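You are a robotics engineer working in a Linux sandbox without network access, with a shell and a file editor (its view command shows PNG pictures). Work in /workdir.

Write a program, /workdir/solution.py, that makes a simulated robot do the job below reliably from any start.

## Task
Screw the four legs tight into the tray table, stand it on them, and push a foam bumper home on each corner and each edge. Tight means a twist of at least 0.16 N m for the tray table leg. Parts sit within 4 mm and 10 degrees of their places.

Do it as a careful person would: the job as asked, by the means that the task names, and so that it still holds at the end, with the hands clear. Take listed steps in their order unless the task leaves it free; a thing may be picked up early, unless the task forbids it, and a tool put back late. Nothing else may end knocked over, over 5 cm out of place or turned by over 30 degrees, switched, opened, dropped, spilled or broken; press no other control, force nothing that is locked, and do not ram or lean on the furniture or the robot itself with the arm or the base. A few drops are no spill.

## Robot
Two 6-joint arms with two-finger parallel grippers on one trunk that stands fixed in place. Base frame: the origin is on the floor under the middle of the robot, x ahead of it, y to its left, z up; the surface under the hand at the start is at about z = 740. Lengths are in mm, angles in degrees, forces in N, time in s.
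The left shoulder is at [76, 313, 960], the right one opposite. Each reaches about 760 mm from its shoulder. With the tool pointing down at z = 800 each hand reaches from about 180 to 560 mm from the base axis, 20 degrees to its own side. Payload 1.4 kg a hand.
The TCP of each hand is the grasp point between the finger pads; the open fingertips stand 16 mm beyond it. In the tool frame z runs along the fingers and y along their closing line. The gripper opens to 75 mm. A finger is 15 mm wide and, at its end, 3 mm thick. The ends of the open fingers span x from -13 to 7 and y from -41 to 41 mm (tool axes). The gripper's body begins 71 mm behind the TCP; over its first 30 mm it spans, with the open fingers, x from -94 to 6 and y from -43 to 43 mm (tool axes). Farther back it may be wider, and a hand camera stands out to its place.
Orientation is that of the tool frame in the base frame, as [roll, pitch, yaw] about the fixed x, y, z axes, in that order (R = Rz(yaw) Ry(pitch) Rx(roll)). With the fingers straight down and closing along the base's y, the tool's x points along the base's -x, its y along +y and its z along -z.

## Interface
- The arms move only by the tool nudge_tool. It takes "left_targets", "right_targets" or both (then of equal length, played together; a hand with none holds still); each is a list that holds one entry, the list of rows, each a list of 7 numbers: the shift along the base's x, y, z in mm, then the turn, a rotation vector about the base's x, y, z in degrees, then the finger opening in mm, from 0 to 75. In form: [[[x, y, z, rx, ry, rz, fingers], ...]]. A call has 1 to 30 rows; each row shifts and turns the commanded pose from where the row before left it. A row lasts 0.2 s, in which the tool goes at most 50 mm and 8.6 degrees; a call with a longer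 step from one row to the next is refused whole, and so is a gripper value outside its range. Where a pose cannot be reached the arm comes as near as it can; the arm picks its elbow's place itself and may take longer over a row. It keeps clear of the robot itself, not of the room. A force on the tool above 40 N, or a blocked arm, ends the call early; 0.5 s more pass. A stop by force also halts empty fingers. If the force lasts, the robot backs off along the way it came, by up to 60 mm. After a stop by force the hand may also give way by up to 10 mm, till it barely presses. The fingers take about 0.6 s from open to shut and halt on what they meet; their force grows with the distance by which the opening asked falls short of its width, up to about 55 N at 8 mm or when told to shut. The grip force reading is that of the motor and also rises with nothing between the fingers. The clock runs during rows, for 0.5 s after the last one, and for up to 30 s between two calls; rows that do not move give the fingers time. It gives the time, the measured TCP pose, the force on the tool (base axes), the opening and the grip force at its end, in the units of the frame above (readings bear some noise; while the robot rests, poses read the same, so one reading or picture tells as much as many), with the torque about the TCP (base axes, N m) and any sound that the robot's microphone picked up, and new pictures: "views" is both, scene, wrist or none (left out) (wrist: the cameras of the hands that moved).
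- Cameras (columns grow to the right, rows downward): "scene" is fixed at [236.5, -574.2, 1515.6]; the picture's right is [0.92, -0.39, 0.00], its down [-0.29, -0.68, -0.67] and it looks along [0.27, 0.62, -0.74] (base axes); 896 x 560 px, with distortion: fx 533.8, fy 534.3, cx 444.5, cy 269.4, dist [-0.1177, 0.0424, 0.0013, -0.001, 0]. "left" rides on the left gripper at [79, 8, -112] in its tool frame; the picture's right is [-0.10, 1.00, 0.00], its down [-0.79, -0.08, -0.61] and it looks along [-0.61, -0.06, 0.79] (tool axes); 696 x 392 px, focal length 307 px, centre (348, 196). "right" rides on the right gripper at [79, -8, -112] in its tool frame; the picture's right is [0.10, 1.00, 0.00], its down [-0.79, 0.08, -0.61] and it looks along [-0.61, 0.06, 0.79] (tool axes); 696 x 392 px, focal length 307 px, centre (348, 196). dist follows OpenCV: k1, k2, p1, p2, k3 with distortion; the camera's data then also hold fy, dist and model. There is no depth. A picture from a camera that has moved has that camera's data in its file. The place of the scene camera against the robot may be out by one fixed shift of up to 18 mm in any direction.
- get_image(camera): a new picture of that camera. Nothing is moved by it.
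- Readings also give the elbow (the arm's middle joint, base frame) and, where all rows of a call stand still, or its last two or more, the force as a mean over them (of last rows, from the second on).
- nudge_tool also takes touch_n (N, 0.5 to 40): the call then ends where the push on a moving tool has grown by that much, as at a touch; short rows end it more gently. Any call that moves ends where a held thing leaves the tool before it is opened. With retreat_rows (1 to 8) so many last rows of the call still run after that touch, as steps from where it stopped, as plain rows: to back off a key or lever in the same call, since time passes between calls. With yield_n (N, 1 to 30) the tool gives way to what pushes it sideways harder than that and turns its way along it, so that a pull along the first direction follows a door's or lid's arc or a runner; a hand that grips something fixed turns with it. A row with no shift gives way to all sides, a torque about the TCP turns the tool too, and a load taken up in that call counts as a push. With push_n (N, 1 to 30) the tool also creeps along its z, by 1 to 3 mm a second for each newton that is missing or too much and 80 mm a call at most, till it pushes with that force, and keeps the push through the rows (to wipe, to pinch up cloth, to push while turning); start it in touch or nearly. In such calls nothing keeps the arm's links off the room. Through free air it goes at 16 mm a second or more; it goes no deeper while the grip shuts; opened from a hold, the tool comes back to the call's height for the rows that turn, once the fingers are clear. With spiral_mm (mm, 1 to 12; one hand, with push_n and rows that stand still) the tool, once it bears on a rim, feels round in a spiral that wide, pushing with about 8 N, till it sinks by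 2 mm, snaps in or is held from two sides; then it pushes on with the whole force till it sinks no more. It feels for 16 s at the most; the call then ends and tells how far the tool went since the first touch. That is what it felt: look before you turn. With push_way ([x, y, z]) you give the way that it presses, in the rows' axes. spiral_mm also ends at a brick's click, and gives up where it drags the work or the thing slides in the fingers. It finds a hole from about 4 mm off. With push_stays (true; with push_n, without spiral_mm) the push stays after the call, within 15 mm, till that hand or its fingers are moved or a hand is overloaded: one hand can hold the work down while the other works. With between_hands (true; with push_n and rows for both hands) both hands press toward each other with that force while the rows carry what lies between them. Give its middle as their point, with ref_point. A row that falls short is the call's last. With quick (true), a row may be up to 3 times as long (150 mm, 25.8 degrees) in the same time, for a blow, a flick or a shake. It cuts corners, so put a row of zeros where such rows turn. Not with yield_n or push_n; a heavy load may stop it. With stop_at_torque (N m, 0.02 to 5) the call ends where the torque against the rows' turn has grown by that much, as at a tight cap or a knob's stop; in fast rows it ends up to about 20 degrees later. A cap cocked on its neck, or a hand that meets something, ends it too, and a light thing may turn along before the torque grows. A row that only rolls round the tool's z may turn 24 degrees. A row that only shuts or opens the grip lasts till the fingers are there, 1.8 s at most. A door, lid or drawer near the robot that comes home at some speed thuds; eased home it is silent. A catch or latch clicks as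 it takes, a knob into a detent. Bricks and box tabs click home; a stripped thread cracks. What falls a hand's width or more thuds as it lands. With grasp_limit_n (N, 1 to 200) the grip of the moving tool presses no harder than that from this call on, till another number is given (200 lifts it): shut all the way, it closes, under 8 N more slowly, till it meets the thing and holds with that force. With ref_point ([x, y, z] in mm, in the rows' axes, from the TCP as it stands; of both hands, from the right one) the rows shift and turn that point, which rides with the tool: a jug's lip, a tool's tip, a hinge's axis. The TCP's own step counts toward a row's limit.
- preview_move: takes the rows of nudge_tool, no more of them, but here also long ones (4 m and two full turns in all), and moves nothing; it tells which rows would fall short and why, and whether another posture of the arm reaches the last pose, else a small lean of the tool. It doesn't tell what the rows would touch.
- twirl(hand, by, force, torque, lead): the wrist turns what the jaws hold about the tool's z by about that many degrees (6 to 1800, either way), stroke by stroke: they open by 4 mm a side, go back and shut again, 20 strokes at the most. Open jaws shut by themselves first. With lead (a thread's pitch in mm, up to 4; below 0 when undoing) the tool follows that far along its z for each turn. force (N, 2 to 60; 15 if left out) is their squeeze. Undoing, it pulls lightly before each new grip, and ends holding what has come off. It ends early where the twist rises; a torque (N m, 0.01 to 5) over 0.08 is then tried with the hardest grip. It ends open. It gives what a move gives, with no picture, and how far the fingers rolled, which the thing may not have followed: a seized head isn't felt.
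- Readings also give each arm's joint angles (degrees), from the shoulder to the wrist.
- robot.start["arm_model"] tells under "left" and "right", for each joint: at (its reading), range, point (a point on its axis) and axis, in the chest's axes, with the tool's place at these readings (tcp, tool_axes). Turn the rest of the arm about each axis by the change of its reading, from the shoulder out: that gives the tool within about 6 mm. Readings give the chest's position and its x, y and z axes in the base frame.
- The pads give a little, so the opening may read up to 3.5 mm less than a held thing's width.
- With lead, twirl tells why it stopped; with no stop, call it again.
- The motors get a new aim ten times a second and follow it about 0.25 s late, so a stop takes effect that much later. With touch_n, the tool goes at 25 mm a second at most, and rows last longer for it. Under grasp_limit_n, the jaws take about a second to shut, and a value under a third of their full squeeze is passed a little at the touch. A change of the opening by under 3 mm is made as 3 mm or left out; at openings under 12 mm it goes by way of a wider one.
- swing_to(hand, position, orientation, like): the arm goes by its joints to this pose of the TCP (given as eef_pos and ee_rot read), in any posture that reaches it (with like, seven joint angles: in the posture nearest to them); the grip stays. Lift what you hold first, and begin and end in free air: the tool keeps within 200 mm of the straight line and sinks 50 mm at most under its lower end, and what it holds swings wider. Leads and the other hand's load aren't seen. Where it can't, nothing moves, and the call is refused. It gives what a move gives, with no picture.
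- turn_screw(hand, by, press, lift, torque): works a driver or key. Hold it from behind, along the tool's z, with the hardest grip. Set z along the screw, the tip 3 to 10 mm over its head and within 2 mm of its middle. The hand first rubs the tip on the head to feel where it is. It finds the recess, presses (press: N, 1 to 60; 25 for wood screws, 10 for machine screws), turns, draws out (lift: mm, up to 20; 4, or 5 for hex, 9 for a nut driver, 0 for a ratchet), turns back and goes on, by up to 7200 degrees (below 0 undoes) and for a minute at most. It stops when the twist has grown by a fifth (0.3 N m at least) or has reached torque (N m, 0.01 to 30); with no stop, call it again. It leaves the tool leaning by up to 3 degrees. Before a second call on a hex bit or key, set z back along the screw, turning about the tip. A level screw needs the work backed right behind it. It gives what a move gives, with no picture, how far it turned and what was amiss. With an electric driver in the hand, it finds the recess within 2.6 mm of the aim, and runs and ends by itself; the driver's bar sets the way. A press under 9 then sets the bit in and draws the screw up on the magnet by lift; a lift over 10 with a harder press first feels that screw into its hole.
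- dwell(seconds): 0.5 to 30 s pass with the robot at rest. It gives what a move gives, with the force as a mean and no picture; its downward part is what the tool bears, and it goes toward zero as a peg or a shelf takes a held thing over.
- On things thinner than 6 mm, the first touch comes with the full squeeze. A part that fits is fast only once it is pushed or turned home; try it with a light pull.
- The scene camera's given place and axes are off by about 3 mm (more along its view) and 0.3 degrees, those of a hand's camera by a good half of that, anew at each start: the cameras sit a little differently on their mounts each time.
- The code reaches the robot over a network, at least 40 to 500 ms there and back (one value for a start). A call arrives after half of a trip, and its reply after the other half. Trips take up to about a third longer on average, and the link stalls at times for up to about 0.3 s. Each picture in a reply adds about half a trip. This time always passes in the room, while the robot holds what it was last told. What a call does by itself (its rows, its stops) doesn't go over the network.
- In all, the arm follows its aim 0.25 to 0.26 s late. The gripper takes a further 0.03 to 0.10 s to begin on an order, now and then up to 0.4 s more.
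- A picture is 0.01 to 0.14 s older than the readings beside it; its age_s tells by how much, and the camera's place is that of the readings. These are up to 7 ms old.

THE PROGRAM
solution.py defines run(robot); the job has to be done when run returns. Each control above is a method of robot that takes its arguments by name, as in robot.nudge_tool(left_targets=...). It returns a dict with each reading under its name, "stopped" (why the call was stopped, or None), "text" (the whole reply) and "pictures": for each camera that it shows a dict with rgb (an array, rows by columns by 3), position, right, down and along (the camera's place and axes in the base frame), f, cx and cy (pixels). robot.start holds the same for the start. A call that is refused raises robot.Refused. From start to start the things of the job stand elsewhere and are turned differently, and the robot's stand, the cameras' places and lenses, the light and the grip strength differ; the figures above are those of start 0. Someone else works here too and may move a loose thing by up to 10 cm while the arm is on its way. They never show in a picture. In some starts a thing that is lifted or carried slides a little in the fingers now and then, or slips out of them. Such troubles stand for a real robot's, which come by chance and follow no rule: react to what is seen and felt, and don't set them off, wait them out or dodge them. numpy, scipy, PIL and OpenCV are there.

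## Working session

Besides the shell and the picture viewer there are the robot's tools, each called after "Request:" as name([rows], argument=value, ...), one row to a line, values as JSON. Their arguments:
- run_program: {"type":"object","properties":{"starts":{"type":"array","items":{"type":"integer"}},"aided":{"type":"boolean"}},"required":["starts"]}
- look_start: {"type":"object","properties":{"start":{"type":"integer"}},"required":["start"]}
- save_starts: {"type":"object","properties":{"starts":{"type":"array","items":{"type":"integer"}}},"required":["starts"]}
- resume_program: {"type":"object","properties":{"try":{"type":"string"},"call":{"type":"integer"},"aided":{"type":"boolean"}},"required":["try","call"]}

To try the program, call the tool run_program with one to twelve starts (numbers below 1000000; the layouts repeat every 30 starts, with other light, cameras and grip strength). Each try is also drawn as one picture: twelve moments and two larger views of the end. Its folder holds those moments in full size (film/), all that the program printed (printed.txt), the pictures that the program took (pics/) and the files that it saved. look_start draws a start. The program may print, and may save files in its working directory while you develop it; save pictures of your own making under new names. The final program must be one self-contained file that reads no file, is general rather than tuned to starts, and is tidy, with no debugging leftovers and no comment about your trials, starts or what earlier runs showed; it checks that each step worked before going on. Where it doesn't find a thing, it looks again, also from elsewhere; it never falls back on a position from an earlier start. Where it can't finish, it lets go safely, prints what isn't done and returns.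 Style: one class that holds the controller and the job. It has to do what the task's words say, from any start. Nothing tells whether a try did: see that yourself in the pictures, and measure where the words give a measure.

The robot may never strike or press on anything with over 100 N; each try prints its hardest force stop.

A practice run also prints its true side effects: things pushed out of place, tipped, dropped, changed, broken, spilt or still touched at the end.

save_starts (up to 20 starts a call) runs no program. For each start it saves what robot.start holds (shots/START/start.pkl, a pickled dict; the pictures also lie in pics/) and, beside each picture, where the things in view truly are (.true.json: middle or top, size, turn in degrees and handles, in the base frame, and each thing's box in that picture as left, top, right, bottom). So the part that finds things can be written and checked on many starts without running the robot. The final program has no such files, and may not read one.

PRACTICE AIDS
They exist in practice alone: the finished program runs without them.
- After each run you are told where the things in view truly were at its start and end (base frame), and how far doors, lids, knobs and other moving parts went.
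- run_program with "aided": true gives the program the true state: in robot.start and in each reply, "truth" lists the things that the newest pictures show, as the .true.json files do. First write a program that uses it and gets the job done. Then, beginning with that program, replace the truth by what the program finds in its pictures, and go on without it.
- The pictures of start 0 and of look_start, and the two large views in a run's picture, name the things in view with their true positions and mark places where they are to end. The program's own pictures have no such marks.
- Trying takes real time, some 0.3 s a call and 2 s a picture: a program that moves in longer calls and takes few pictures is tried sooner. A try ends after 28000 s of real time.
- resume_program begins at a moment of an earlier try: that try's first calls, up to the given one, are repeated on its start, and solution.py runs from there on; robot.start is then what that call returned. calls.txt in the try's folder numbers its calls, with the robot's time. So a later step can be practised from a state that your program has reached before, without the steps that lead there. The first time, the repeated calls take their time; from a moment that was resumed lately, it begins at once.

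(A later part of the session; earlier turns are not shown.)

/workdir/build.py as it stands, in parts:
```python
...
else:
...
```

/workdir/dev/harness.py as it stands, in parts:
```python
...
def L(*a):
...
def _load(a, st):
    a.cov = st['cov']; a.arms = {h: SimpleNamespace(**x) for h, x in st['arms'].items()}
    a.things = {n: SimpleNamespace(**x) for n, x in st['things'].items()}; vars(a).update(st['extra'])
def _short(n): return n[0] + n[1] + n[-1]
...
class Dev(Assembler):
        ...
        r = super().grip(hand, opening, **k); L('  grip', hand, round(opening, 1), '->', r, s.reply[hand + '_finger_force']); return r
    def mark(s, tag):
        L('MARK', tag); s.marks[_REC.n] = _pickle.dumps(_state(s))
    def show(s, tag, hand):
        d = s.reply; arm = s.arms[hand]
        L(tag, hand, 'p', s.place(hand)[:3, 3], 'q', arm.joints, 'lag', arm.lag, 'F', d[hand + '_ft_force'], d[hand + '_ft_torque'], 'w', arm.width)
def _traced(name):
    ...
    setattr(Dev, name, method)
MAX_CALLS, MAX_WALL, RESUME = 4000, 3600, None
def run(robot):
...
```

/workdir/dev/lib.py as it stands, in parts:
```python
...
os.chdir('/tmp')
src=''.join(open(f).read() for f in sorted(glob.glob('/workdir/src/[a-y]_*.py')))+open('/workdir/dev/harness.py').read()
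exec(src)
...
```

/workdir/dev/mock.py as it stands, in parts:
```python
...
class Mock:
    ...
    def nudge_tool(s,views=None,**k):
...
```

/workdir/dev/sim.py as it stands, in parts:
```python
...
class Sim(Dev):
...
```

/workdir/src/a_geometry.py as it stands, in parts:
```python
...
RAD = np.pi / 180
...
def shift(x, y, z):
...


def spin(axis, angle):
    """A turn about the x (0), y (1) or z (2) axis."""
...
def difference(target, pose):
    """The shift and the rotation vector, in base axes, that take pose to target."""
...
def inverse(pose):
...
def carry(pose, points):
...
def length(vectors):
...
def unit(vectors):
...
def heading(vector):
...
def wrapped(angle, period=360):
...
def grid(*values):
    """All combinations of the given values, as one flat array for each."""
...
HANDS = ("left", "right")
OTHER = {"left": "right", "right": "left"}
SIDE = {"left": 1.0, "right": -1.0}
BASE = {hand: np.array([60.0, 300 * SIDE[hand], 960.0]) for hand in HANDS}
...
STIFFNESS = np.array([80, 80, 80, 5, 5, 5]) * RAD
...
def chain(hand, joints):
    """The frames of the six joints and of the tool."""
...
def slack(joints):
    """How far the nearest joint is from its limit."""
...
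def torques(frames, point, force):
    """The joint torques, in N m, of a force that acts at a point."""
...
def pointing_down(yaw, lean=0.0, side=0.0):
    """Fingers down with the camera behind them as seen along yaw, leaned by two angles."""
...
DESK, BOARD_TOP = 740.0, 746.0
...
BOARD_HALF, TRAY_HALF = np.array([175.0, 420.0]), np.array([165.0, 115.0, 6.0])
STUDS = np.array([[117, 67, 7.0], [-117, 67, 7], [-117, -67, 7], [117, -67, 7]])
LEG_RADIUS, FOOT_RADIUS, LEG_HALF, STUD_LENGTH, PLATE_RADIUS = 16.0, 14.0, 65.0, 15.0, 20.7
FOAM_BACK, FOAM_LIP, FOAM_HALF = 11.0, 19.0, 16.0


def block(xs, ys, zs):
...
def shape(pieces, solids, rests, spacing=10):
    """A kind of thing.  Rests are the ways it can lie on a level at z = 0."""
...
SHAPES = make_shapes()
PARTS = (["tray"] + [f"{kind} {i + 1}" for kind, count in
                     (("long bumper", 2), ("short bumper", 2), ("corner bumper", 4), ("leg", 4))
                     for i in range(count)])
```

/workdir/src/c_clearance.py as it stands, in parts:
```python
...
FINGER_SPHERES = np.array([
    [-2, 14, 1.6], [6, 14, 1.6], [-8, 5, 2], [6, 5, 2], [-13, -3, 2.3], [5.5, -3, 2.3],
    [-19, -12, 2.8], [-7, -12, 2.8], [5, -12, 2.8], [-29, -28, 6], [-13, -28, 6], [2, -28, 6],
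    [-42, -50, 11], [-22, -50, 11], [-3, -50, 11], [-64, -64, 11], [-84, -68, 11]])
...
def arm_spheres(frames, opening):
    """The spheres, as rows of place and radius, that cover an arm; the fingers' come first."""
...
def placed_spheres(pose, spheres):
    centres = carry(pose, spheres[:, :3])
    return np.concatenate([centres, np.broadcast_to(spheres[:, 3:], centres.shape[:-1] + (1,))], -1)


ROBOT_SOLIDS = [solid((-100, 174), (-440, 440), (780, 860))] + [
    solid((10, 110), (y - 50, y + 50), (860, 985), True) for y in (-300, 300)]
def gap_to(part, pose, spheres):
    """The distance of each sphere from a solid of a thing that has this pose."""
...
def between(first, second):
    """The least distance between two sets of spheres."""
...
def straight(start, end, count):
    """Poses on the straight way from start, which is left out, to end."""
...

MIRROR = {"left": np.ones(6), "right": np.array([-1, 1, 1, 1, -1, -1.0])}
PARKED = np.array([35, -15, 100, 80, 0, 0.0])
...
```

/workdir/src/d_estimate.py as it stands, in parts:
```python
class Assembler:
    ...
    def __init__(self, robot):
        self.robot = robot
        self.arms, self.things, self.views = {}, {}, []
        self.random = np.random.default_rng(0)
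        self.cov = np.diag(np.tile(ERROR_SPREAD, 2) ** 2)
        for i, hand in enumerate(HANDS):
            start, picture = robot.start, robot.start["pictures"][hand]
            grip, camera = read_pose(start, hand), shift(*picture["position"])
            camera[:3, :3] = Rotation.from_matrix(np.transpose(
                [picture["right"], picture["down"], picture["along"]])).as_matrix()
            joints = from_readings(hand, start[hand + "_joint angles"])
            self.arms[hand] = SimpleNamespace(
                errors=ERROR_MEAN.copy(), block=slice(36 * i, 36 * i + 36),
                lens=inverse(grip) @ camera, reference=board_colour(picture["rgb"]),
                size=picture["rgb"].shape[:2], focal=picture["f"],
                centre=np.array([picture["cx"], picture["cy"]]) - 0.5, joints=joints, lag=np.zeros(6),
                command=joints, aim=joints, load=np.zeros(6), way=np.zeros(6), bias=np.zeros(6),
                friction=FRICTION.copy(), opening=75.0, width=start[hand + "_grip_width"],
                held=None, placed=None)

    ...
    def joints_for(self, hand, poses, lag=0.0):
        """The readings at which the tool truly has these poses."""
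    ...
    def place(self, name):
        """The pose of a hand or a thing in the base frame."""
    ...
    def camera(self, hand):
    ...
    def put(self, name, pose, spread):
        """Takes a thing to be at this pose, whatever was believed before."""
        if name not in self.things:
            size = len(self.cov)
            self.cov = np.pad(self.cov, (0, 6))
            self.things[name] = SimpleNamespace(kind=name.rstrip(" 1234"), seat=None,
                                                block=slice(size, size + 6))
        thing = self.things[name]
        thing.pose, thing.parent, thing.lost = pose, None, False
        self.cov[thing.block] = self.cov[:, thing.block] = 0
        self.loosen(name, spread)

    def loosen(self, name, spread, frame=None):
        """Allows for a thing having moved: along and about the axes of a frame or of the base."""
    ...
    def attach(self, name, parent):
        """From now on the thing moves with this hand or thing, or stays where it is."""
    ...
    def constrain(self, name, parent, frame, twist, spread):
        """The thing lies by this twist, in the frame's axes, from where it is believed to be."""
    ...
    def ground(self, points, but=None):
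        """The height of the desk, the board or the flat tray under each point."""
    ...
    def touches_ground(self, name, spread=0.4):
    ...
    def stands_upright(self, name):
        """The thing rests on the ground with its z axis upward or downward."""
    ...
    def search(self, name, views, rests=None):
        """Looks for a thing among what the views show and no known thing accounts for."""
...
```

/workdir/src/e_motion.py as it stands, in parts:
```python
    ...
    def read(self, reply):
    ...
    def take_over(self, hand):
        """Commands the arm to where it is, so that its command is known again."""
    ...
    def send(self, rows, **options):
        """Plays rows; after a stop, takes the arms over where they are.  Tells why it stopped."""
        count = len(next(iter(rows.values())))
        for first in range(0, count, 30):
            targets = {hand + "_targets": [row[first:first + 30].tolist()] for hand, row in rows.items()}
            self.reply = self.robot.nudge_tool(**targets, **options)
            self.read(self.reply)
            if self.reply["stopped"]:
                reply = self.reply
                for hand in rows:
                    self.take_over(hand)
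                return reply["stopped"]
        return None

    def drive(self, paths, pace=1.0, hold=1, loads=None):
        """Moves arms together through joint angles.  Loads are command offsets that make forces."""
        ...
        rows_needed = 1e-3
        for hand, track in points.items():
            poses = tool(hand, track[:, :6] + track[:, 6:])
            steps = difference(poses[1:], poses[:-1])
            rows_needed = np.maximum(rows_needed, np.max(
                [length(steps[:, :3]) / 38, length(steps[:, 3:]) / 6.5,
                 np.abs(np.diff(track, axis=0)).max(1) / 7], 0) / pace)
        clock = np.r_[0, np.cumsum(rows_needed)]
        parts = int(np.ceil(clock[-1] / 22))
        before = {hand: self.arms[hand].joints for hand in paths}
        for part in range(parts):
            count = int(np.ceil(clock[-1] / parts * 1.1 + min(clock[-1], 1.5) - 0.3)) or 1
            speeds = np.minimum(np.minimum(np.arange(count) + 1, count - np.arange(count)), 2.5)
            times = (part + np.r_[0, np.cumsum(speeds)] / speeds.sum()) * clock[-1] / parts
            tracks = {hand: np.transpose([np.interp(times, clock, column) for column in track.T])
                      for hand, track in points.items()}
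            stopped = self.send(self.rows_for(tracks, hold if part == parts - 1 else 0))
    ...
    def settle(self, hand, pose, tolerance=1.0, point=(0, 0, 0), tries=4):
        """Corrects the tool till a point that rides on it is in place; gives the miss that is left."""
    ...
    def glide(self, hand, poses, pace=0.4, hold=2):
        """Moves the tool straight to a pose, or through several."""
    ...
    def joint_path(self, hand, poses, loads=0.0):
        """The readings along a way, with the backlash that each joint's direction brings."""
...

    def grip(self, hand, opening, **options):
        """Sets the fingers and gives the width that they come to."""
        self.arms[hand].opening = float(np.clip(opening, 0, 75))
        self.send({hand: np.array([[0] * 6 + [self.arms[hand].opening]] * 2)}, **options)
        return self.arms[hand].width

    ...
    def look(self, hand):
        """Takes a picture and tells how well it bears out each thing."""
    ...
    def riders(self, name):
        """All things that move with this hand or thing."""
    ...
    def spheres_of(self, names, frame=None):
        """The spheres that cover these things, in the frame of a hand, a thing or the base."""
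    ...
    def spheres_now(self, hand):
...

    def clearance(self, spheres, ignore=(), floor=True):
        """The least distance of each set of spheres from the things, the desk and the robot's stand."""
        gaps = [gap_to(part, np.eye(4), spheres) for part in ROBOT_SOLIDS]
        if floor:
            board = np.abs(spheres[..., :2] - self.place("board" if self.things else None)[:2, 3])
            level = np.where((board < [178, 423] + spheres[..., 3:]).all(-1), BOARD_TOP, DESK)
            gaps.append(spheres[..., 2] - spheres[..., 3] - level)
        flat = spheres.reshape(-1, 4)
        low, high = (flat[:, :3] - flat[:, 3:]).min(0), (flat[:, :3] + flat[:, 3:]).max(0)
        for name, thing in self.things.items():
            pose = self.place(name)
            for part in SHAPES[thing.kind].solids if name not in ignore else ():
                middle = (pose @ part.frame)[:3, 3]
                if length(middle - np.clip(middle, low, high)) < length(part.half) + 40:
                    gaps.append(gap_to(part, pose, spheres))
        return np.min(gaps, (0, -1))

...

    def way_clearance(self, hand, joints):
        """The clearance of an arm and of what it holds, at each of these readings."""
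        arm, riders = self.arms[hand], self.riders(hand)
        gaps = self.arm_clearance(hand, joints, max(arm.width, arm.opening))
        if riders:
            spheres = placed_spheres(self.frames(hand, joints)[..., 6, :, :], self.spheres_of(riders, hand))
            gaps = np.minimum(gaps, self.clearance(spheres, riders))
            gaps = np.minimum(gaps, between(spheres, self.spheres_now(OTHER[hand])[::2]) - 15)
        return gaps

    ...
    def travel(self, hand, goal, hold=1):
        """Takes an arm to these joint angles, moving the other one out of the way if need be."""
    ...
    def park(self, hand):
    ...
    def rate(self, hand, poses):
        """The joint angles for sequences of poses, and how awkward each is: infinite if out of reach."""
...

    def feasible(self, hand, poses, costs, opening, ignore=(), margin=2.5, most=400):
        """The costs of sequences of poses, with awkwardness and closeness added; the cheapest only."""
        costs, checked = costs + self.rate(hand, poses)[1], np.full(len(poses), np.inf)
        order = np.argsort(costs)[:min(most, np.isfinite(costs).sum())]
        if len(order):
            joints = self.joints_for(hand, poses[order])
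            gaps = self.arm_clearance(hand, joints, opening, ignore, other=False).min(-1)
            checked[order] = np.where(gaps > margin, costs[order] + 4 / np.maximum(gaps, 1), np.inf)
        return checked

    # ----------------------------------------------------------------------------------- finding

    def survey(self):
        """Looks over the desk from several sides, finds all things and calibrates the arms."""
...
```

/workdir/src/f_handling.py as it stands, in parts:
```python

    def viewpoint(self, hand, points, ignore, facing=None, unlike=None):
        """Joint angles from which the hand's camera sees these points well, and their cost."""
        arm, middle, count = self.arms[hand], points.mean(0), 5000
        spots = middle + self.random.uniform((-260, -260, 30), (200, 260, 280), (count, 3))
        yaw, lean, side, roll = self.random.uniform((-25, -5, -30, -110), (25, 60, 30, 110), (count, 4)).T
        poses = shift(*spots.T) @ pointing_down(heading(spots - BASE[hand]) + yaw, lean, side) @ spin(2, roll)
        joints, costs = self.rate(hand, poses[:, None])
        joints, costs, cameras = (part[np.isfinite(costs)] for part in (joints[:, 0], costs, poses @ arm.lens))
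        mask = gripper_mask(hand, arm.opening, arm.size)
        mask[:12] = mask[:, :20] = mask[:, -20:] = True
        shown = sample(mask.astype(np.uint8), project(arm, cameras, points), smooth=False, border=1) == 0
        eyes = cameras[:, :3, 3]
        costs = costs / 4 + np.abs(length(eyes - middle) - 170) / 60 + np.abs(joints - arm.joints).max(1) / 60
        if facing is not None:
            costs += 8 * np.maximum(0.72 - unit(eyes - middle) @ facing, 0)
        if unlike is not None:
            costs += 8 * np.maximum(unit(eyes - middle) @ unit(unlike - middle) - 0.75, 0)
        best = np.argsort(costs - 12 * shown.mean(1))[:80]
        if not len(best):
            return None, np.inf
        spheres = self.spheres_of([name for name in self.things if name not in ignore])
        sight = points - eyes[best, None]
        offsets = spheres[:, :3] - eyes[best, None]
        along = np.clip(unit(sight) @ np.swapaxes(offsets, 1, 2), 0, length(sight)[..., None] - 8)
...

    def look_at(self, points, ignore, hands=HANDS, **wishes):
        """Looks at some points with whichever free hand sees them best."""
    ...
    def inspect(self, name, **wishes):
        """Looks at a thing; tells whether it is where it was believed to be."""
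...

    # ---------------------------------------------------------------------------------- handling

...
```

```bash
cd /workdir; python3 - <<'EOF'
s=open('src/e_motion.py').read()
old=s[s.index("    def clearance(self"):s.index("    def way_clearance")]
new='''    def gap_from(self, names, spheres):
        """The least distance of each set of spheres from these things."""
        flat, gaps = spheres.reshape(-1, 4), [np.full(spheres.shape[:-1], 99.0)]
        low, high = (flat[:, :3] - flat[:, 3:]).min(0), (flat[:, :3] + flat[:, 3:]).max(0)
        for name in names:
            pose = self.place(name)
            for part in SHAPES[self.things[name].kind].solids:
                middle = (pose @ part.frame)[:3, 3]
                if length(middle - np.clip(middle, low, high)) < length(part.half) + 40:
                    gaps.append(gap_to(part, pose, spheres))
        return np.min(gaps, (0, -1))

    def clearance(self, spheres, ignore=(), floor=True):
        """The least distance of each set of spheres from the things, the desk and the robot's stand."""
        gaps = [gap_to(part, np.eye(4), spheres) for part in ROBOT_SOLIDS]
        if floor:
            board = np.abs(spheres[..., :2] - self.place("board")[:2, 3])
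            level = np.where((board < BOARD_HALF + 3 + spheres[..., 3:]).all(-1), BOARD_TOP, DESK)
            gaps.append(spheres[..., 2] - spheres[..., 3] - level)
        names = [name for name in self.things if name not in ignore]
        return np.minimum(np.min(gaps, (0, -1)), self.gap_from(names, spheres))

    def spheres_at(self, hand, joints, opening):
        spheres = arm_spheres(self.frames(hand, joints), opening)
        spheres[..., 3] += np.clip(spheres[..., 3] - 6, 0, 4)
        return spheres

    def arm_clearance(self, hand, joints, opening, ignore=(), other=True):
        """The clearance of an arm at these readings; what it holds isn't counted."""
        spheres = self.spheres_at(hand, joints, opening)
        gaps = self.clearance(spheres, list(ignore) + self.riders(hand))
        if other:
            gaps = np.minimum(gaps, between(spheres[..., ::2, :], self.spheres_now(OTHER[hand])[::2]) - 25)
        return gaps

'''
s=s.replace(old,new)
old=s[s.index("    def feasible(self"):s.index("    # ----------------------------------------------------------------------------------- finding")]
new='''    def feasible(self, hand, poses, costs, opening, ignore=(), margin=2.5, enough=40, carried=None):
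        """The costs of sequences of poses, with awkwardness and closeness added; the cheapest only.

        Carried gives things that move along, and their motion at each pose of the sequence.
        """
        costs, checked = costs + self.rate(hand, poses)[1], np.full(len(poses), np.inf)
        order = np.argsort(costs)[:min(3000, np.isfinite(costs).sum())]
        batch = max(20, 500 // poses.shape[1])
        for first in range(0, len(order), batch):
            chosen = order[first:first + batch]
            spheres = self.spheres_at(hand, self.joints_for(hand, poses[chosen]), opening)
            gaps = self.clearance(spheres, [*ignore, *self.riders(hand), *(carried[0] if carried else ())])
            if carried:
                gaps = np.minimum(gaps, self.gap_from(carried[0], placed_spheres(inverse(carried[1]), spheres)))
            gaps = gaps.min(-1)
            checked[chosen] = np.where(gaps > margin, costs[chosen] + 4 / np.maximum(gaps, 1), np.inf)
            if np.isfinite(checked).sum() >= enough:
                break
        return checked

'''
s=s.replace(old,new)
s=s.replace('''    def grip(self, hand, opening, **options):''','''    def exert(self, moves, pace=0.4, hold=1):
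        """Moves tools together; moves gives for each hand its poses and the forces to exert there."""
        paths, loads = {}, {}
        for hand, (poses, forces) in moves.items():
            frames = chain(hand, self.joints_for(hand, poses))
            loads[hand] = torques(frames, frames[:, 6, :3, 3], forces) / STIFFNESS
            paths[hand] = self.joint_path(hand, poses, loads[hand])
        self.drive(paths, pace, hold, loads)

    def relax(self, *hands):
        """Takes the strain out of arms that press on something."""
        for hand in hands:
            self.arms[hand].way = np.zeros(6)
        self.drive({hand: self.arms[hand].joints for hand in hands})

    def grip(self, hand, opening, **options):''')
s=s.replace('parts = int(np.ceil(clock[-1] / 22))','parts = int(np.ceil(clock[-1] / 24))')
open('src/e_motion.py','w').write(s)
s=open('src/c_clearance.py').read()
s=s.replace('''    centres = carry(pose, spheres[:, :3])
    return np.concatenate([centres, np.broadcast_to(spheres[:, 3:], centres.shape[:-1] + (1,))], -1)''','''    centres = carry(pose, spheres[..., :3])
    return np.concatenate([centres, np.broadcast_to(spheres[..., 3:], centres.shape[:-1] + (1,))], -1)''')
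open('src/c_clearance.py','w').write(s)

s=open('src/f_handling.py').read()
s=s[:s.index("    # ---------------------------------------------------------------------------------- handling")]
s+='''    def find(self, name):
        """Looks for a thing that isn't where it was: near its last place, then all over the desk."""
        last, views = self.place(name)[:3, 3] * [1, 1, 0] + BOARD_TOP * Z, self.views[-1:]
        self.put(name, shift(*last - 100 * Z), np.ones(6))
        self.things[name].lost = True
        board = self.place("board")[:3, 3]
        spots = [last, last] + sorted((board + [x, y, 0] for x in (-80, 150) for y in (330, 0, -330)),
                                      key=lambda spot: length(spot - last))
        for spot in spots:
            eye = self.camera(views[-1].hand)[:3, 3] if views else None
            self.look_at(spot + block((-110, 0, 110), (-110, 0, 110), [15]), [name], away=300, unlike=eye)
            views.append(self.views[-1])
            if len(views) > 1 and self.search(name, views) and self.inspect(name):
                return
        self.things[name].lost = True
        raise RuntimeError(f"the {name} was not found")

    def confirm(self, name, **wishes):
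        """Makes sure of where a thing is."""
        if self.things[name].lost or not self.inspect(name, **wishes) and not self.inspect(name):
            self.find(name)

    # ---------------------------------------------------------------------------------- handling

    def resting_places(self, name, rests, room):
        """Poses in which a thing could be put down on the board or the tray, with room round it."""
        kind, board = SHAPES[self.things[name].kind], self.place("board")
        spots = carry(board, block(np.arange(-150, 151, 25), np.arange(-400, 401, 25), [50]))
        spots[:, 2] = self.ground(spots)
        poses = (shift(*spots.T)[:, None] @ rests).reshape(-1, 4, 4)
        spheres = placed_spheres(poses, kind.spheres[::2])
        rim = (spheres[:, :, None, :3] + 26 * block((-1, 1), (-1, 1), [0])).reshape(len(poses), -1, 3)
        is_level = np.abs(self.ground(rim * [1, 1, 0] + 999 * Z) - spots[:, 2:].repeat(len(rests), 0)) < 1
        studs = np.c_[carry(self.place("tray"), STUDS), np.full(4, 8)]
        gaps = np.minimum(self.clearance(spheres, [name, "tray"], floor=False), between(spheres, studs))
        return poses[is_level.all(1) & (gaps > room)]

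    def plan_move(self, name, hands, grasps, costs, opening, targets, target_costs):
        """The best hand, grasp and target for moving a thing, or None."""
        best, least = None, np.inf
        for hand in hands if len(targets) else ():
            picks = self.feasible(hand, (self.place(name) @ grasps)[:, None] @ WITHDRAWING, costs,
                                  opening, [name], margin=1.5, enough=150)
            fine = np.flatnonzero(np.isfinite(picks))
            if not len(fine):
                continue
            grasp, target = self.random.choice(fine, 30000), self.random.integers(len(targets), size=30000)
            poses = targets[target] @ grasps[grasp]
            poses = np.concatenate([poses[:, None] @ WITHDRAWING, shift(0, 0, 30) @ poses[:, None]], 1)
            totals = self.feasible(hand, poses, picks[grasp] + target_costs[target], opening, [name], 1.5)
            i = np.argmin(totals)
            if totals[i] < least:
                least = totals[i]
                best = SimpleNamespace(hand=hand, grasp=grasps[grasp[i]], target=targets[target[i]], cost=least)
        return best

    def reach(self, hand, name, grasp, opening, back=WITHDRAWING[1]):
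        """Brings the open fingers round a thing; the grasp is given in the thing's frame."""
        self.arms[hand].opening = opening
        before = self.place(name) @ grasp
        self.travel(hand, self.joints_for(hand, before @ back), hold=2)
        support = self.look(hand)
        if name in support and support[name].share < 0.45 and self.things[name].seat is None:
            self.things[name].lost = True
        if self.things[name].lost:
            raise RuntimeError(f"the {name} is not where it was")
        pose = self.place(name) @ grasp
        miss = difference(pose, before)
        if length(miss[:3]) > 9 or length(miss[3:]) > 10:
            raise RuntimeError(f"the {name} has moved")
        self.glide(hand, straight(pose @ back, pose, 4), 0.5)

    def clasp(self, hand, name, width, squeeze=200):
        """Shuts the fingers on a thing that is this wide."""
        if abs(self.grip(hand, 0, grasp_limit_n=squeeze) - width + 1) > 4:
            self.release(hand, width + 20)
            self.loosen(name, (6, 6, 1, 2, 2, 6))
            raise RuntimeError(f"the {hand} hand missed the {name}")
        self.arms[hand].held = name

    def pick_up(self, hand, name, grasp, opening, width, squeeze=200):
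        """Grips a thing, lifts it and sees how it sits in the fingers."""
        self.reach(hand, name, grasp, opening)
        self.clasp(hand, name, width, squeeze)
        self.attach(name, hand)
        self.loosen(name, (0.7, 3, 0.7, 4, 1, 4), self.place(hand))
        self.constrain(name, hand, self.place(hand), difference(np.eye(4), self.things[name].pose @ grasp),
                       [np.inf, 0.3, np.inf, 0.3, np.inf, 0.3])
        self.glide(hand, shift(0, 0, 35) @ self.place(hand), 0.5)

    def holding(self, hand, pose):
        """The pose of the tool that gives the thing in it this pose."""
        return pose @ inverse(self.things[self.arms[hand].held].pose)

    def check_hold(self, hand):
        """Looks at what the hand holds, which may have slid in the fingers."""
        name = self.arms[hand].held
        self.loosen(name, (0.5, 0.1, 0.5, 0.1, 0.7, 0.1), self.place(hand))
        self.look(hand)
        if self.arms[hand].width < 3:
            raise RuntimeError(f"the {name} slipped out of the fingers")

    def set_down(self, hand, target, opening):
        """Puts down what the hand holds."""
        name = self.arms[hand].held
        self.travel(hand, self.joints_for(hand, self.holding(hand, shift(0, 0, 25) @ target)), hold=2)
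        self.check_hold(hand)
        self.glide(hand, self.holding(hand, shift(0, 0, np.array([12, 5, 0, -2.5])) @ target), 0.3)
        self.attach(name, None)
        self.loosen(name, (1.5, 1.5, 2, 3, 3, 3))
        self.release(hand, opening)
        if abs(target[2, 2]) > 0.99:
            self.stands_upright(name)
        else:
            self.touches_ground(name)

    def release(self, hand, opening, back=WITHDRAWING[1]):
        """Opens the fingers and draws them back."""
        self.grip(hand, opening)
        self.arms[hand].held = None
        self.glide(hand, self.place(hand) @ back, 0.7, hold=0)

'''
s=s.replace("def viewpoint(self, hand, points, ignore, facing=None, unlike=None):","def viewpoint(self, hand, points, ignore, away=170, facing=None, unlike=None):").replace("- 170) / 60","- away) / 60")
open('src/f_handling.py','w').write(s)

s=open('src/c_clearance.py').read()
s=s.replace('MIRROR = {','WITHDRAWING = shift(0, 0, np.array([0, -45]))\nMIRROR = {')
open('src/c_clearance.py','w').write(s)
s=open('src/a_geometry.py').read()
s=s.replace('''                     for i in range(count)])
''','''                     for i in range(count)])
EDGES, CORNERS, LEGS = PARTS[1:5], PARTS[5:9], PARTS[9:]
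''')
open('src/a_geometry.py','w').write(s)
EOF
cat > src/g_legs.py <<'EOF'
    # -------------------------------------------------------------------------------------- legs

    def leg_grasps(self, name):
        """Grasps across a leg from all sides but below, in its frame, with their costs."""
        along, slant, roll, depth = self.random.uniform((-45, 0, 0, 0), (50, 360, 360, 11), (60000, 4)).T
        grasps = shift(0, 0, along) @ spin(2, roll) @ spin(1, slant) @ shift(0, 0, -depth)
        behind = (LEG_HALF + along * np.sign(grasps[:, 2, 2])) * np.abs(grasps[:, 2, 2])
        poses = self.place(name) @ grasps
        keep = (behind < 50) & (poses[:, 2, 2] < -0.3) & (np.abs(poses[:, 2, 1]) < 0.7)
        return grasps[keep], (depth / 8 + 4 * poses[:, 2, 1] ** 2)[keep]

    def top_grasp(self, hand, name):
        """The best grasp from above on the foot of a standing leg, or None."""
        grasps = shift(0, 0, LEG_HALF - TOP_GRIP) @ pointing_down(np.arange(0, 360, 7.5))
        costs = self.feasible(hand, (self.place(name) @ grasps)[:, None] @ WITHDRAWING, 0, LEG_OPENING, [name])
        return grasps[np.argmin(costs)] if np.isfinite(costs.min()) else None

    def stand_up(self, name, hand):
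        """Stands a leg on its bored end near this hand, or lays it so that this can be done next."""
        grasps, costs = self.leg_grasps(name)
        turns = spin(2, np.arange(0, 360, 15))
        spots = self.resting_places(name, shift(0, 0, [LEG_HALF]), 28)
        distance = length((spots[:, :3, 3] - BASE[hand])[:, :2])
        spots, distance = (part[(distance > 260) & (distance < 480)] for part in (spots, distance))
        plan = self.plan_move(name, HANDS, grasps, costs + 3 * grasps[:, 2, 2] + 3, LEG_OPENING,
                              (spots[:, None] @ turns).reshape(-1, 4, 4),
                              np.repeat(np.maximum(distance - 430, 0) / 30, len(turns)))
        if plan is None or plan.cost > 9:
            lying = self.resting_places(name, turns @ shift(0, 0, 15) @ spin(1, 90.9), 14)
            outward = (lying[:, :3, 3] - BASE["left"]) * [1, 1, 0]
            wishes = 3 * (1 + (unit(outward) * lying[:, :3, 2]).sum(1)) + np.abs(length(outward) - 430) / 60
            lying, wishes = (part[np.argsort(wishes)[:150]] for part in (lying, wishes))
            rolled = (lying[:, None] @ turns).reshape(-1, 4, 4)
            plan = self.plan_move(name, HANDS, grasps, costs, LEG_OPENING, rolled,
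                                  wishes.repeat(len(turns))) or plan
        if plan is None:
            return False
        self.pick_up(plan.hand, name, plan.grasp, LEG_OPENING, 30)
        self.set_down(plan.hand, plan.target, LEG_OPENING)
        return True

    def stud(self, index):
        return carry(self.place("tray"), STUDS)[index]

    def over_stud(self, hand, index, height, rolls):
        """Tool poses that point down at a stud from this height, at these rolls about it."""
        stud = self.stud(index)
        return shift(*stud + height * Z) @ pointing_down(heading(stud - BASE[hand]) + rolls)

    def bore_height(self, name, index):
        """How far the bored end of a leg is above a stud's plate."""
        return (self.place(name) @ shift(0, 0, -LEG_HALF))[2, 3] - self.stud(index)[2]

    def set_on_stud(self, hand, name, index):
        """Takes a standing leg by its foot and lowers it over a stud till the thread bears it."""
        def lowered_to(height):
            poses = self.holding(hand, shift(*self.stud(index)) @ shift(0, 0, LEG_HALF + np.asarray(height)))
            turn = heading(self.stud(index) - BASE[hand]) + 60 - heading(-poses[..., :3, 0])
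            return shift(*self.stud(index)) @ spin(2, turn) @ shift(*-self.stud(index)) @ poses

        self.pick_up(hand, name, self.top_grasp(hand, name), LEG_OPENING, 29)
        self.travel(hand, self.joints_for(hand, lowered_to(32)), hold=2)
        for _ in range(4):
            self.check_hold(hand)
            self.glide(hand, lowered_to(19), 0.3)
            self.settle(hand, lowered_to(19), 1.0, (0, 0, 2 * LEG_HALF - TOP_GRIP), tries=2)
            self.glide(hand, lowered_to([14, 9, 4]), 0.15)
            if self.bore_height(name, index) > 11:
                self.read(self.robot.nudge_tool(**{hand + "_targets": [[[0] * 7] * 3]}, push_n=7,
                                                spiral_mm=5, push_way=[0, 0, -1]))
                self.take_over(hand)
                self.loosen("tray", (1.5, 1.5, 0, 0, 0, 0.5))
            if self.bore_height(name, index) < 11:
                self.seat(name, index, shift(*STUDS[index] + (LEG_HALF + 5) * Z))
                return
            self.glide(hand, lowered_to(26), 0.3)
        raise RuntimeError(f"the {name} didn't find its stud")

    def seat(self, name, index, pose):
        """From now on a part has this pose on the tray."""
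        self.put(name, self.place("tray") @ pose, np.zeros(6))
        thing = self.things[name]
        thing.pose, thing.parent, thing.seat = pose, "tray", index
        self.loosen(name, (0.3, 0.3, 1.5, 0.3, 0.3, 0.3))

    def twist_felt(self, hand):
        return self.reply[hand + "_ft_torque"][2]

    def screw_in(self, hand, name):
        """Turns a leg down its stud, with a grip so light that it slips before the tray turns."""
        index, height, arm = self.things[name].seat, 2 * LEG_HALF - TOP_GRIP + 2, self.arms[hand]
        rolls = np.arange(110, -111, -5.0)
        rolls = rolls[slack(self.joints_for(hand, self.over_stud(hand, index, height, rolls))) > 2]
        if len(rolls) < 20:
            raise RuntimeError(f"the {name} is out of reach")
        self.park(OTHER[hand])
        for stroke in range(14):
            now = wrapped(heading(-self.place(hand)[:3, 0]) - heading(self.stud(index) - BASE[hand]))
            if stroke:
                self.grip(hand, LEG_OPENING - 6)
                self.glide(hand, self.over_stud(hand, index, height + 1, np.linspace(now, rolls[0], 24)), 1.2)
                if stroke == 1:
                    self.look(hand)
                now = rolls[0]
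            self.clasp(hand, name, 29, 18)
            self.glide(hand, self.over_stud(hand, index, height - 1.5, np.linspace(now, rolls[-1], 24)), 1.2, 1)
            if stroke > 2 and self.twist_felt(hand) > 0.14 and self.tighten(hand, name, height, rolls[-1]):
                self.seat(name, index, shift(*STUDS[index] + (LEG_HALF + 0.3) * Z))
                self.done.add(name)
                break
        self.relax(hand)
        self.release(hand, LEG_OPENING)
        self.loosen("tray", (2, 2, 0, 0, 0, 1))

    def tighten(self, hand, name, height, roll):
        """Twists a leg in small steps with a firmer grip; tells whether it bore well over what is asked."""
        index = self.things[name].seat
        self.grip(hand, LEG_OPENING - 6)
        self.glide(hand, self.over_stud(hand, index, height, np.linspace(roll, roll + 70, 8)), 1.2)
        self.clasp(hand, name, 29, 32)
        for step in range(8):
            rolls = roll + 70 - 8 * step - np.array([4, 8])
            self.exert({hand: (self.over_stud(hand, index, height - 1, rolls), np.zeros(3))}, 0.6)
            if self.twist_felt(hand) > 0.37:
                return True
        return self.twist_felt(hand) > 0.28

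    def reachable_studs(self, motion=np.eye(4)):
        """For each stud its nearer hand, and how far beyond that hand's reach it lies."""
        studs = carry(motion @ self.place("tray"), STUDS)
        distances = np.array([length((studs - BASE[hand])[..., :2]) for hand in HANDS])
        return distances.argmin(0), np.maximum(distances.min(0) - 462, 0)

    def next_leg_step(self):
        """Does whatever brings the legs nearer to being tight on their studs."""
        nearer, beyond = self.reachable_studs()
        for name in LEGS:
            index = self.things[name].seat
            if index is not None and name not in self.done:
                hand = HANDS[nearer[index]]
                self.reach(hand, name, self.top_grasp(hand, name), LEG_OPENING)
                return self.screw_in(hand, name)
        taken = [self.things[name].seat for name in LEGS]
        loose = [name for name in LEGS if self.things[name].seat is None]
        studs = sorted((index for index in range(4) if index not in taken and beyond[index] == 0),
                       key=lambda index: (-nearer[index], -self.stud(index)[0]))
        if not studs:
            return self.shift_tray()
        for index in studs:
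            hand = HANDS[nearer[index]]
            for name in loose:
                if self.place(name)[2, 2] > 0.97 and self.top_grasp(hand, name) is not None:
                    self.set_on_stud(hand, name, index)
                    return self.screw_in(hand, name)
        slab = placed_spheres(self.place("tray"), SHAPES["tray"].spheres)
        loose.sort(key=lambda name: self.place(name)[0, 3] / 3 + between(self.spheres_of([name]), slab))
        for name in loose:
            self.confirm(name)
            if self.stand_up(name, HANDS[nearer[studs[0]]]):
                return None
        raise RuntimeError("no loose leg is within reach")

    # ------------------------------------------------------------------------ moving the whole tray

    def table_parts(self):
        return ["tray"] + self.riders("tray")

    def plan_both_hands(self, legs, ways, costs, motions, opening):
        """The best ways, one for each hand, on which the hands hold two legs and keep apart."""
        options = []
        for hand, name in zip(HANDS, legs):
            others = [part for part in self.table_parts() if part != name]
            totals = self.feasible(hand, ways[hand], costs[hand], opening, [name], 3, carried=(others, motions))
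            best = np.argsort(totals)[:min(24, np.isfinite(totals).sum())]
            if not len(best):
                return None
            spheres = self.spheres_at(hand, self.joints_for(hand, ways[hand][best]), opening)
            options.append((best, totals[best], spheres[..., 2 * len(FINGER_SPHERES):, :]))
        (left, left_costs, left_spheres), (right, right_costs, right_spheres) = options
        gaps = between(left_spheres[:, None], right_spheres[None]).min(-1)
        totals = np.where(gaps > 12, left_costs[:, None] + right_costs + 40 / np.maximum(gaps, 1), np.inf)
        i, j = np.unravel_index(np.argmin(totals), totals.shape)
        if np.isfinite(totals[i, j]):
            return {"left": ways["left"][left[i]], "right": ways["right"][right[j]]}
        return None

    def take_legs(self, legs, ways, squeeze):
        """Each hand grips its leg; the first two poses of its way lead in to the grasp."""
        grasps = {hand: inverse(self.place(name)) @ ways[hand][1] for hand, name in zip(HANDS, legs)}
        for hand, name in zip(HANDS, legs):
            self.reach(hand, name, grasps[hand], LEG_OPENING, inverse(ways[hand][1]) @ ways[hand][0])
            self.clasp(hand, name, 29, squeeze)

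    def shift_tray(self):
        """Slides the tray by two of its legs to where the free studs are in reach and it lies across."""
        tray, board = self.place("tray"), self.place("board")
        taken = [self.things[name].seat for name in LEGS]
        skew = wrapped(90 - heading(tray[:3, 0]), 180)
        turns = np.r_[skew * np.array([0, 0.33, 0.67, 1]), skew - 180 * np.sign(skew)]
        x, y, turn = grid(np.arange(max(board[0, 3] - 130, 330), 440, 15), board[1, 3] + np.arange(-120, 121, 15), turns)
        share = np.linspace(0, 1, 7)
        motions = (shift(np.outer(x - tray[0, 3], share), np.outer(y - tray[1, 3], share), 0) @ shift(*tray[:3, 3])
                   @ spin(2, np.outer(turn, share)) @ shift(*-tray[:3, 3]))
        free = [index for index in range(4) if index not in taken]
        beyond = self.reachable_studs(shift(8, 0, 0) @ motions[:, -1])[1][:, free]
        rim = np.concatenate([block(np.linspace(-153, 153, 14), (-103, 103), [6]),
                              block((-153, 153), np.linspace(-103, 103, 10), [6])])
        rim = placed_spheres(motions[:, 1:] @ tray, np.c_[rim, np.full(len(rim), 12)])
        gaps = self.gap_from([name for name in self.things if name not in self.table_parts()], rim).min(-1)
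        costs = ((beyond > 0).sum(1) * 3 + beyond.sum(1) / 20 + np.abs(wrapped(turn - skew, 180)) / 8
                 + np.maximum(12 - gaps, 0) / 4 + length(np.c_[x - tray[0, 3], y - tray[1, 3]]) / 100)
        mounted = [name for name in LEGS if name in self.done]
        pairs = sorted(((a, b) for a in mounted for b in mounted if a != b),
                       key=lambda pair: self.place(pair[1])[1, 3] - self.place(pair[0])[1, 3])[:3]
        order = np.argsort(costs)
        for goal in np.r_[order[:4], order[4:200:10]]:
            steps = np.concatenate([motions[goal, :1], motions[goal], motions[goal, -1:]])
            for legs in pairs:
                ways, leanings = {}, {}
                for hand, name in zip(HANDS, legs):
                    yaw, lean = grid(np.arange(0, 360, 15), np.arange(-30, 51, 10))
                    grasps = self.place(name) @ shift(0, 0, LEG_HALF - TOP_GRIP) @ pointing_down(yaw, lean)
                    ways[hand], leanings[hand] = steps @ grasps[:, None], np.abs(lean) / 25
                    ways[hand][:, [0, -1]] = ways[hand][:, [0, -1]] @ WITHDRAWING[1]
                ways = self.plan_both_hands(legs, ways, leanings, steps, LEG_OPENING)
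                if ways:
                    return self.drag(legs, ways, motions[goal])
        raise RuntimeError("the tray can't be slid into reach")

    def drag(self, legs, ways, motions):
        """Slides the tray along by two legs, pulling as hard as its friction asks."""
        self.take_legs(legs, ways, 10)
        tray, starts = self.place("tray"), np.array([self.place(hand)[:3, 3] for hand in HANDS])
        corners = carry(motions @ tray, block((-120, 120), (-85, 85), [0]))
        rubbing = unit(np.diff(corners, axis=0)) * TRAY_FRICTION / 4
        grips = carry(motions[1:], starts)
        span, middle = grips[:, 0] - grips[:, 1], grips.mean(1, keepdims=True)
        couple = np.cross(np.cross(corners[1:] - middle, rubbing).sum(1) * Z, span) / length(span)[:, None] ** 2
        self.exert({hand: (motions[1:] @ self.place(hand), rubbing.sum(1) / 2 + SIDE[hand] * couple)
                    for hand in HANDS}, 0.3, 2)
        self.relax(*HANDS)
        ends = np.array([self.place(hand)[:3, 3] for hand in HANDS])
        turn = spin(2, heading(ends[0] - ends[1]) - heading(starts[0] - starts[1]))
        self.things["tray"].pose = shift(*ends.mean(0)[:2], 0) @ turn @ shift(*-starts.mean(0)[:2], 0) @ tray
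        self.loosen("tray", (5, 5, 0, 0, 0, 2.5))
        for hand in HANDS:
            self.release(hand, LEG_OPENING + 10)
        self.confirm("tray")

EOF
python3 - <<'EOF'
s=open('/workdir/src/a_geometry.py').read()
s=s.replace("FOAM_BACK, FOAM_LIP, FOAM_HALF = 11.0, 19.0, 16.0\n","FOAM_BACK, FOAM_LIP, FOAM_HALF = 11.0, 19.0, 16.0\nLEG_OPENING, TOP_GRIP, TRAY_FRICTION = 52.0, 25.0, 3.5\n")
open('/workdir/src/a_geometry.py','w').write(s)
s=open('/workdir/src/d_estimate.py').read()
s=s.replace("self.arms, self.things, self.views = {}, {}, []","self.arms, self.things, self.views, self.done = {}, {}, [], set()")
s=s.replace("""            self.things[name] = SimpleNamespace(kind=name.rstrip(" 1234"), seat=None,
                                                block=slice(size, size + 6))
        thing = self.things[name]
        thing.pose, thing.parent, thing.lost = pose, None, False""","""            self.things[name] = SimpleNamespace(kind=name.rstrip(" 1234"), block=slice(size, size + 6))
        thing = self.things[name]
        thing.pose, thing.parent, thing.seat, thing.lost = pose, None, None, False""")
open('/workdir/src/d_estimate.py','w').write(s)
s=open('/workdir/dev/harness.py').read()
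s=s.replace("vars(a).update(st['extra'])","a.done = set(); vars(a).update(st['extra'])")
s=s.replace("MAX_CALLS, MAX_WALL, RESUME","""for _n in ('find','stand_up','set_on_stud','screw_in','tighten','shift_tray','drag','pick_up','set_down','turn_over','tip_onto_edge','tip_onto_feet','rake','fit_bumper','push_home','spin_table','recover'):
    if hasattr(Assembler, _n): _traced(_n)
MAX_CALLS, MAX_WALL, RESUME""")
s=s.replace("    def mark(s, tag):","""    def plan_move(s, name, *a, **k):
        r = super().plan_move(name, *a, **k)
        L('  plan', name, *([r.hand, round(r.cost, 1), 'slant', round(np.arccos(-r.grasp[2, 2]) / RAD), 'at', r.grasp[:3, 3], 'to', r.target[:3, 3], r.target[:3, 2]] if r else [None])); return r
    def twist_felt(s, hand):
        r = super().twist_felt(hand); L('  twist', r, 'lag', s.arms[hand].lag, s.truth_near(s.place(hand)[:3, 3])); return r
    def bore_height(s, name, index):
        r = super().bore_height(name, index); L('  bore', round(r, 1), (s.place(name) @ shift(0, 0, -65))[:2, 3] - s.stud(index)[:2], s.truth_near(s.place(name)[:3, 3])); return r
    def truth_near(s, p, word='leg'):
        T = [t for t in getattr(s, 'reply', {}).get('truth') or [] if isinstance(t, dict) and word in t['name']]
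        return min([(t['centre'], t['yaw'], t['tilt']) for t in T], key=lambda t: length(p - t[0])) if T else ''
    def mark(s, tag):""")
open('/workdir/dev/harness.py','w').write(s)
EOF
cat > dev/m_legs.py <<'EOF'
def main(a):
    if not a.things: a.survey(); a.mark('surveyed')
    for i in range(22):
        if a.done>=set(LEGS): break
        a.next_leg_step()
    L('tray',a.place('tray')[:3,3],heading(a.place('tray')[:3,0]),a.done)
EOF
cat > dev/simx.py <<'EOF'
def _tw(s,hand): return 0.4
Sim.twist_felt=_tw
EOF
python3 dev/sim.py m_legs 22 -v | grep -v -e '  grip' -e settle | cut -c1-200 | head -70
```

```text
MARK set_on_stud left leg 4 3
MARK pick_up left leg 4 29
  bore 4.1 [-0.   0.1] 
  bore 4.1 [-0.   0.1] 
MARK screw_in left leg 4
MARK tighten left leg 4
MARK stand_up leg 3 right
  plan leg 3 right 3.8 slant 43 at [ 1.   6.3 44.4] to [285.1 -43.  823.6] [0. 0. 1.]
MARK pick_up right leg 3 30
MARK set_down right
MARK set_on_stud right leg 3 2
MARK pick_up right leg 3 29
  bore 4.0 [ 0.  -0.3] 
  bore 4.0 [ 0.  -0.3] 
MARK screw_in right leg 3
MARK tighten right leg 3
MARK stand_up leg 2 right
  plan leg 2 left 2.2 slant 44 at [ 0.   0.  39.2] to [335.1 -43.2 823.6] [0. 0. 1.]
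MARK pick_up left leg 2 30
MARK set_down left
MARK set_on_stud right leg 2 1
MARK pick_up right leg 2 29
  bore 4.0 [ 0.1 -0.3] 
  bore 4.0 [ 0.1 -0.3] 
MARK screw_in right leg 2
MARK tighten right leg 2
MARK stand_up leg 1 left
  plan leg 1 left 3.8 slant 57 at [-2.7  6.2 17.2] to [411.4 256.5 811. ] [0. 0. 1.]
MARK pick_up left leg 1 30
MARK set_down left
MARK set_on_stud left leg 1 0
MARK pick_up left leg 1 29
  bore 4.1 [0.  0.1] 
  bore 4.1 [0.  0.1] 
MARK screw_in left leg 1
MARK tighten left leg 1
tray [360.6   6.5 752.6] 89.72374072925938 {'leg 4', 'leg 2', 'leg 1', 'leg 3'}
== 22 calls 191 pics 21 t 482 cpu 6
```

```bash
cd /workdir; python3 dev/sim.py m_legs 0 1 5 8 9 12 14 16 17 19 25 -v | grep -e '^==' -e plan -e Error -e '^tray' -e shift_tray -e drag -e 'line' | cut -c1-150; python3 build.py m_legs 010_start22 12
```

```text
  plan leg 4 None
  plan leg 4 None
  plan leg 2 left 4.7 slant 50 at [ 0.9  6.3 22.6] to [387.   17.6 823.7] [0. 0. 1.]
  plan leg 4 None
  plan leg 4 None
  plan leg 1 None
  plan leg 1 None
  plan leg 3 None
  plan leg 3 None
  File "/workdir/dev/sim.py", line 39, in <module>
  File "<string>", line 5, in main
  File "<string>", line 1697, in next_leg_step
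RuntimeError: no loose leg is within reach
== 0 calls 60 pics 10 t 152 cpu 5
  plan leg 3 left 4.3 slant 61 at [ 0.   7.9 36.2] to [338.9  31.  822.9] [0. 0. 1.]
  plan leg 4 left 3.2 slant 43 at [ 0.9  4.5 34.5] to [338.9  31.  822.9] [0. 0. 1.]
MARK shift_tray 
MARK drag 
  plan leg 1 left 3.5 slant 50 at [ 1.5  7.6 -1.8] to [314.2  56.4 822.9] [0. 0. 1.]
  plan leg 2 left 2.6 slant 45 at [-0.   2.6 -0.9] to [390.2 130.4 822.9] [0. 0. 1.]
tray [402.2   4.4 751.9] 93.10685758197751 {'leg 4', 'leg 2', 'leg 1', 'leg 3'}
== 1 calls 222 pics 27 t 556 cpu 7
  plan leg 1 left 3.7 slant 58 at [ 0.4  2.5 -9. ] to [358.8 -19.  823.5] [0. 0. 1.]
  plan leg 2 right 3.8 slant 47 at [-0.5  6.  23.7] to [358.7 -19.  823.5] [0. 0. 1.]
  plan leg 3 left 3.7 slant 55 at [-1.1  8.1 -2.5] to [410.  255.8 811. ] [0. 0. 1.]
tray [359.4  56.2 752.5] -90.22113960385785 {'leg 2', 'leg 3', 'leg 1', 'leg 4'}
== 5 calls 192 pics 21 t 486 cpu 5
  plan leg 2 left 4.3 slant 74 at [-1.6  8.7 32.5] to [388.  -38.7 823. ] [0. 0. 1.]
  File "/workdir/dev/sim.py", line 39, in <module>
  File "<string>", line 5, in main
  File "<string>", line 1689, in next_leg_step
  File "<string>", line 1869, in method
  File "<string>", line 1598, in set_on_stud
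  File "<string>", line 1305, in travel
  File "<string>", line 1318, in park
RuntimeError: the left arm has no free way back
== 8 calls 18 pics 4 t 40 cpu 3
  plan leg 2 None
  plan leg 2 None
  plan leg 4 None
  plan leg 4 None
  plan leg 3 left 3.9 slant 53 at [ -0.2   4.7 -15. ] to [386.2 -35.7 823.4] [0. 0. 1.]
  plan leg 2 None
  plan leg 2 None
  plan leg 4 None
  plan leg 4 None
  plan leg 1 left 2.7 slant 54 at [ 0.   0.1 41.4] to [410.9 -60.9 823.4] [0. 0. 1.]
  plan leg 2 None
  plan leg 2 None
  plan leg 4 None
  plan leg 4 None
  File "/workdir/dev/sim.py", line 39, in <module>
  File "<string>", line 5, in main
  File "<string>", line 1697, in next_leg_step
RuntimeError: no loose leg is within reach
== 9 calls 116 pics 18 t 298 cpu 6
  plan leg 2 left 3.0 slant 58 at [ 0.4  3.7 -1.2] to [407.6 143.5 823.9] [0. 0. 1.]
  plan leg 1 left 3.5 slant 61 at [0.7 2.  9.2] to [431.9 193.9 823.9] [0. 0. 1.]
MARK shift_tray 
MARK drag 
  plan leg 4 None
  plan leg 4 None
  plan leg 3 None
  plan leg 3 None
  File "/workdir/dev/sim.py", line 39, in <module>
  File "<string>", line 5, in main
  File "<string>", line 1697, in next_leg_step
RuntimeError: no loose leg is within reach
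== 12 calls 124 pics 17 t 310 cpu 6
  plan leg 2 left 2.6 slant 53 at [  0.6   3.2 -13.3] to [386.3 131.6 823.5] [0. 0. 1.]
  plan leg 4 None
  plan leg 4 None
  plan leg 1 left 4.1 slant 68 at [-1.8  8.  20.8] to [411.1  56.5 823.5] [0. 0. 1.]
MARK shift_tray 
MARK drag 
FAILED drag the right arm has no free way back
FAILED shift_tray the right arm has no free way back
  File "/workdir/dev/sim.py", line 39, in <module>
  File "<string>", line 5, in main
  File "<string>", line 1684, in next_leg_step
  File "<string>", line 1869, in method
  File "<string>", line 1763, in shift_tray
  File "<string>", line 1869, in method
  File "<string>", line 1784, in drag
  File "<string>", line 1434, in confirm
  File "<string>", line 1410, in inspect
  File "<string>", line 1404, in look_at
  File "<string>", line 1305, in travel
  File "<string>", line 1318, in park
RuntimeError: the right arm has no free way back
== 14 calls 120 pics 15 t 301 cpu 6
  plan leg 4 None
  plan leg 4 right 3.4 slant 83 at [ -1.8   9.8 -21.7] to [283.2 -63.9 773.6] [-0.3  1.  -0. ]
  plan leg 4 right 3.1 slant 53 at [-1.5  6.5 32.6] to [ 432.9 -114.9  823.6] [0. 0. 1.]
  plan leg 2 right 6.6 slant 74 at [ 0.9  9.8 22.7] to [ 307.7 -139.1  823.6] [0. 0. 1.]
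  File "/workdir/dev/sim.py", line 39, in <module>
  File "<string>", line 5, in main
  File "<string>", line 1695, in next_leg_step
  File "<string>", line 1869, in method
  File "<string>", line 1575, in stand_up
  File "<string>", line 1869, in method
  File "<string>", line 1520, in set_down
  File "<string>", line 1308, in travel
RuntimeError: the right arm has no free way
== 16 calls 72 pics 11 t 176 cpu 8
  plan leg 1 left 4.4 slant 68 at [-0.3  6.1 -6.5] to [365.4  12.2 823.3] [0. 0. 1.]
  File "/workdir/dev/sim.py", line 39, in <module>
  File "<string>", line 5, in main
  File "<string>", line 1690, in next_leg_step
  File "<string>", line 1869, in method
  File "<string>", line 1632, in screw_in
  File "<string>", line 1318, in park
RuntimeError: the left arm has no free way back
== 17 calls 24 pics 5 t 60 cpu 2
  plan leg 1 None
  plan leg 1 None
  plan leg 2 left 4.0 slant 52 at [ 1.5  7.7 -8.8] to [ 423.8 -138.   823.8] [0. 0. 1.]
  File "/workdir/dev/sim.py", line 39, in <module>
  File "<string>", line 5, in main
  File "<string>", line 1690, in next_leg_step
  File "<string>", line 1869, in method
  File "<string>", line 1632, in screw_in
  File "<string>", line 1318, in park
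RuntimeError: the left arm has no free way back
== 19 calls 26 pics 6 t 66 cpu 3
  plan leg 2 left 3.1 slant 55 at [ 2.2  6.1 35.6] to [452.3 158.8 823.7] [0. 0. 1.]
  plan leg 1 left 5.1 slant 60 at [-2.2  8.5 15.7] to [427.   83.9 823.7] [0. 0. 1.]
  plan leg 4 None
  plan leg 4 None
  plan leg 3 left 3.6 slant 52 at [ 0.2  6.5 -7.9] to [402.5 184.  823.7] [0. 0. 1.]
MARK shift_tray 
MARK drag 
  plan leg 4 None
  plan leg 4 None
  File "/workdir/dev/sim.py", line 39, in <module>
  File "<string>", line 5, in main
  File "<string>", line 1697, in next_leg_step
RuntimeError: no loose leg is within reach
== 25 calls 174 pics 23 t 434 cpu 6
1899 lines
```

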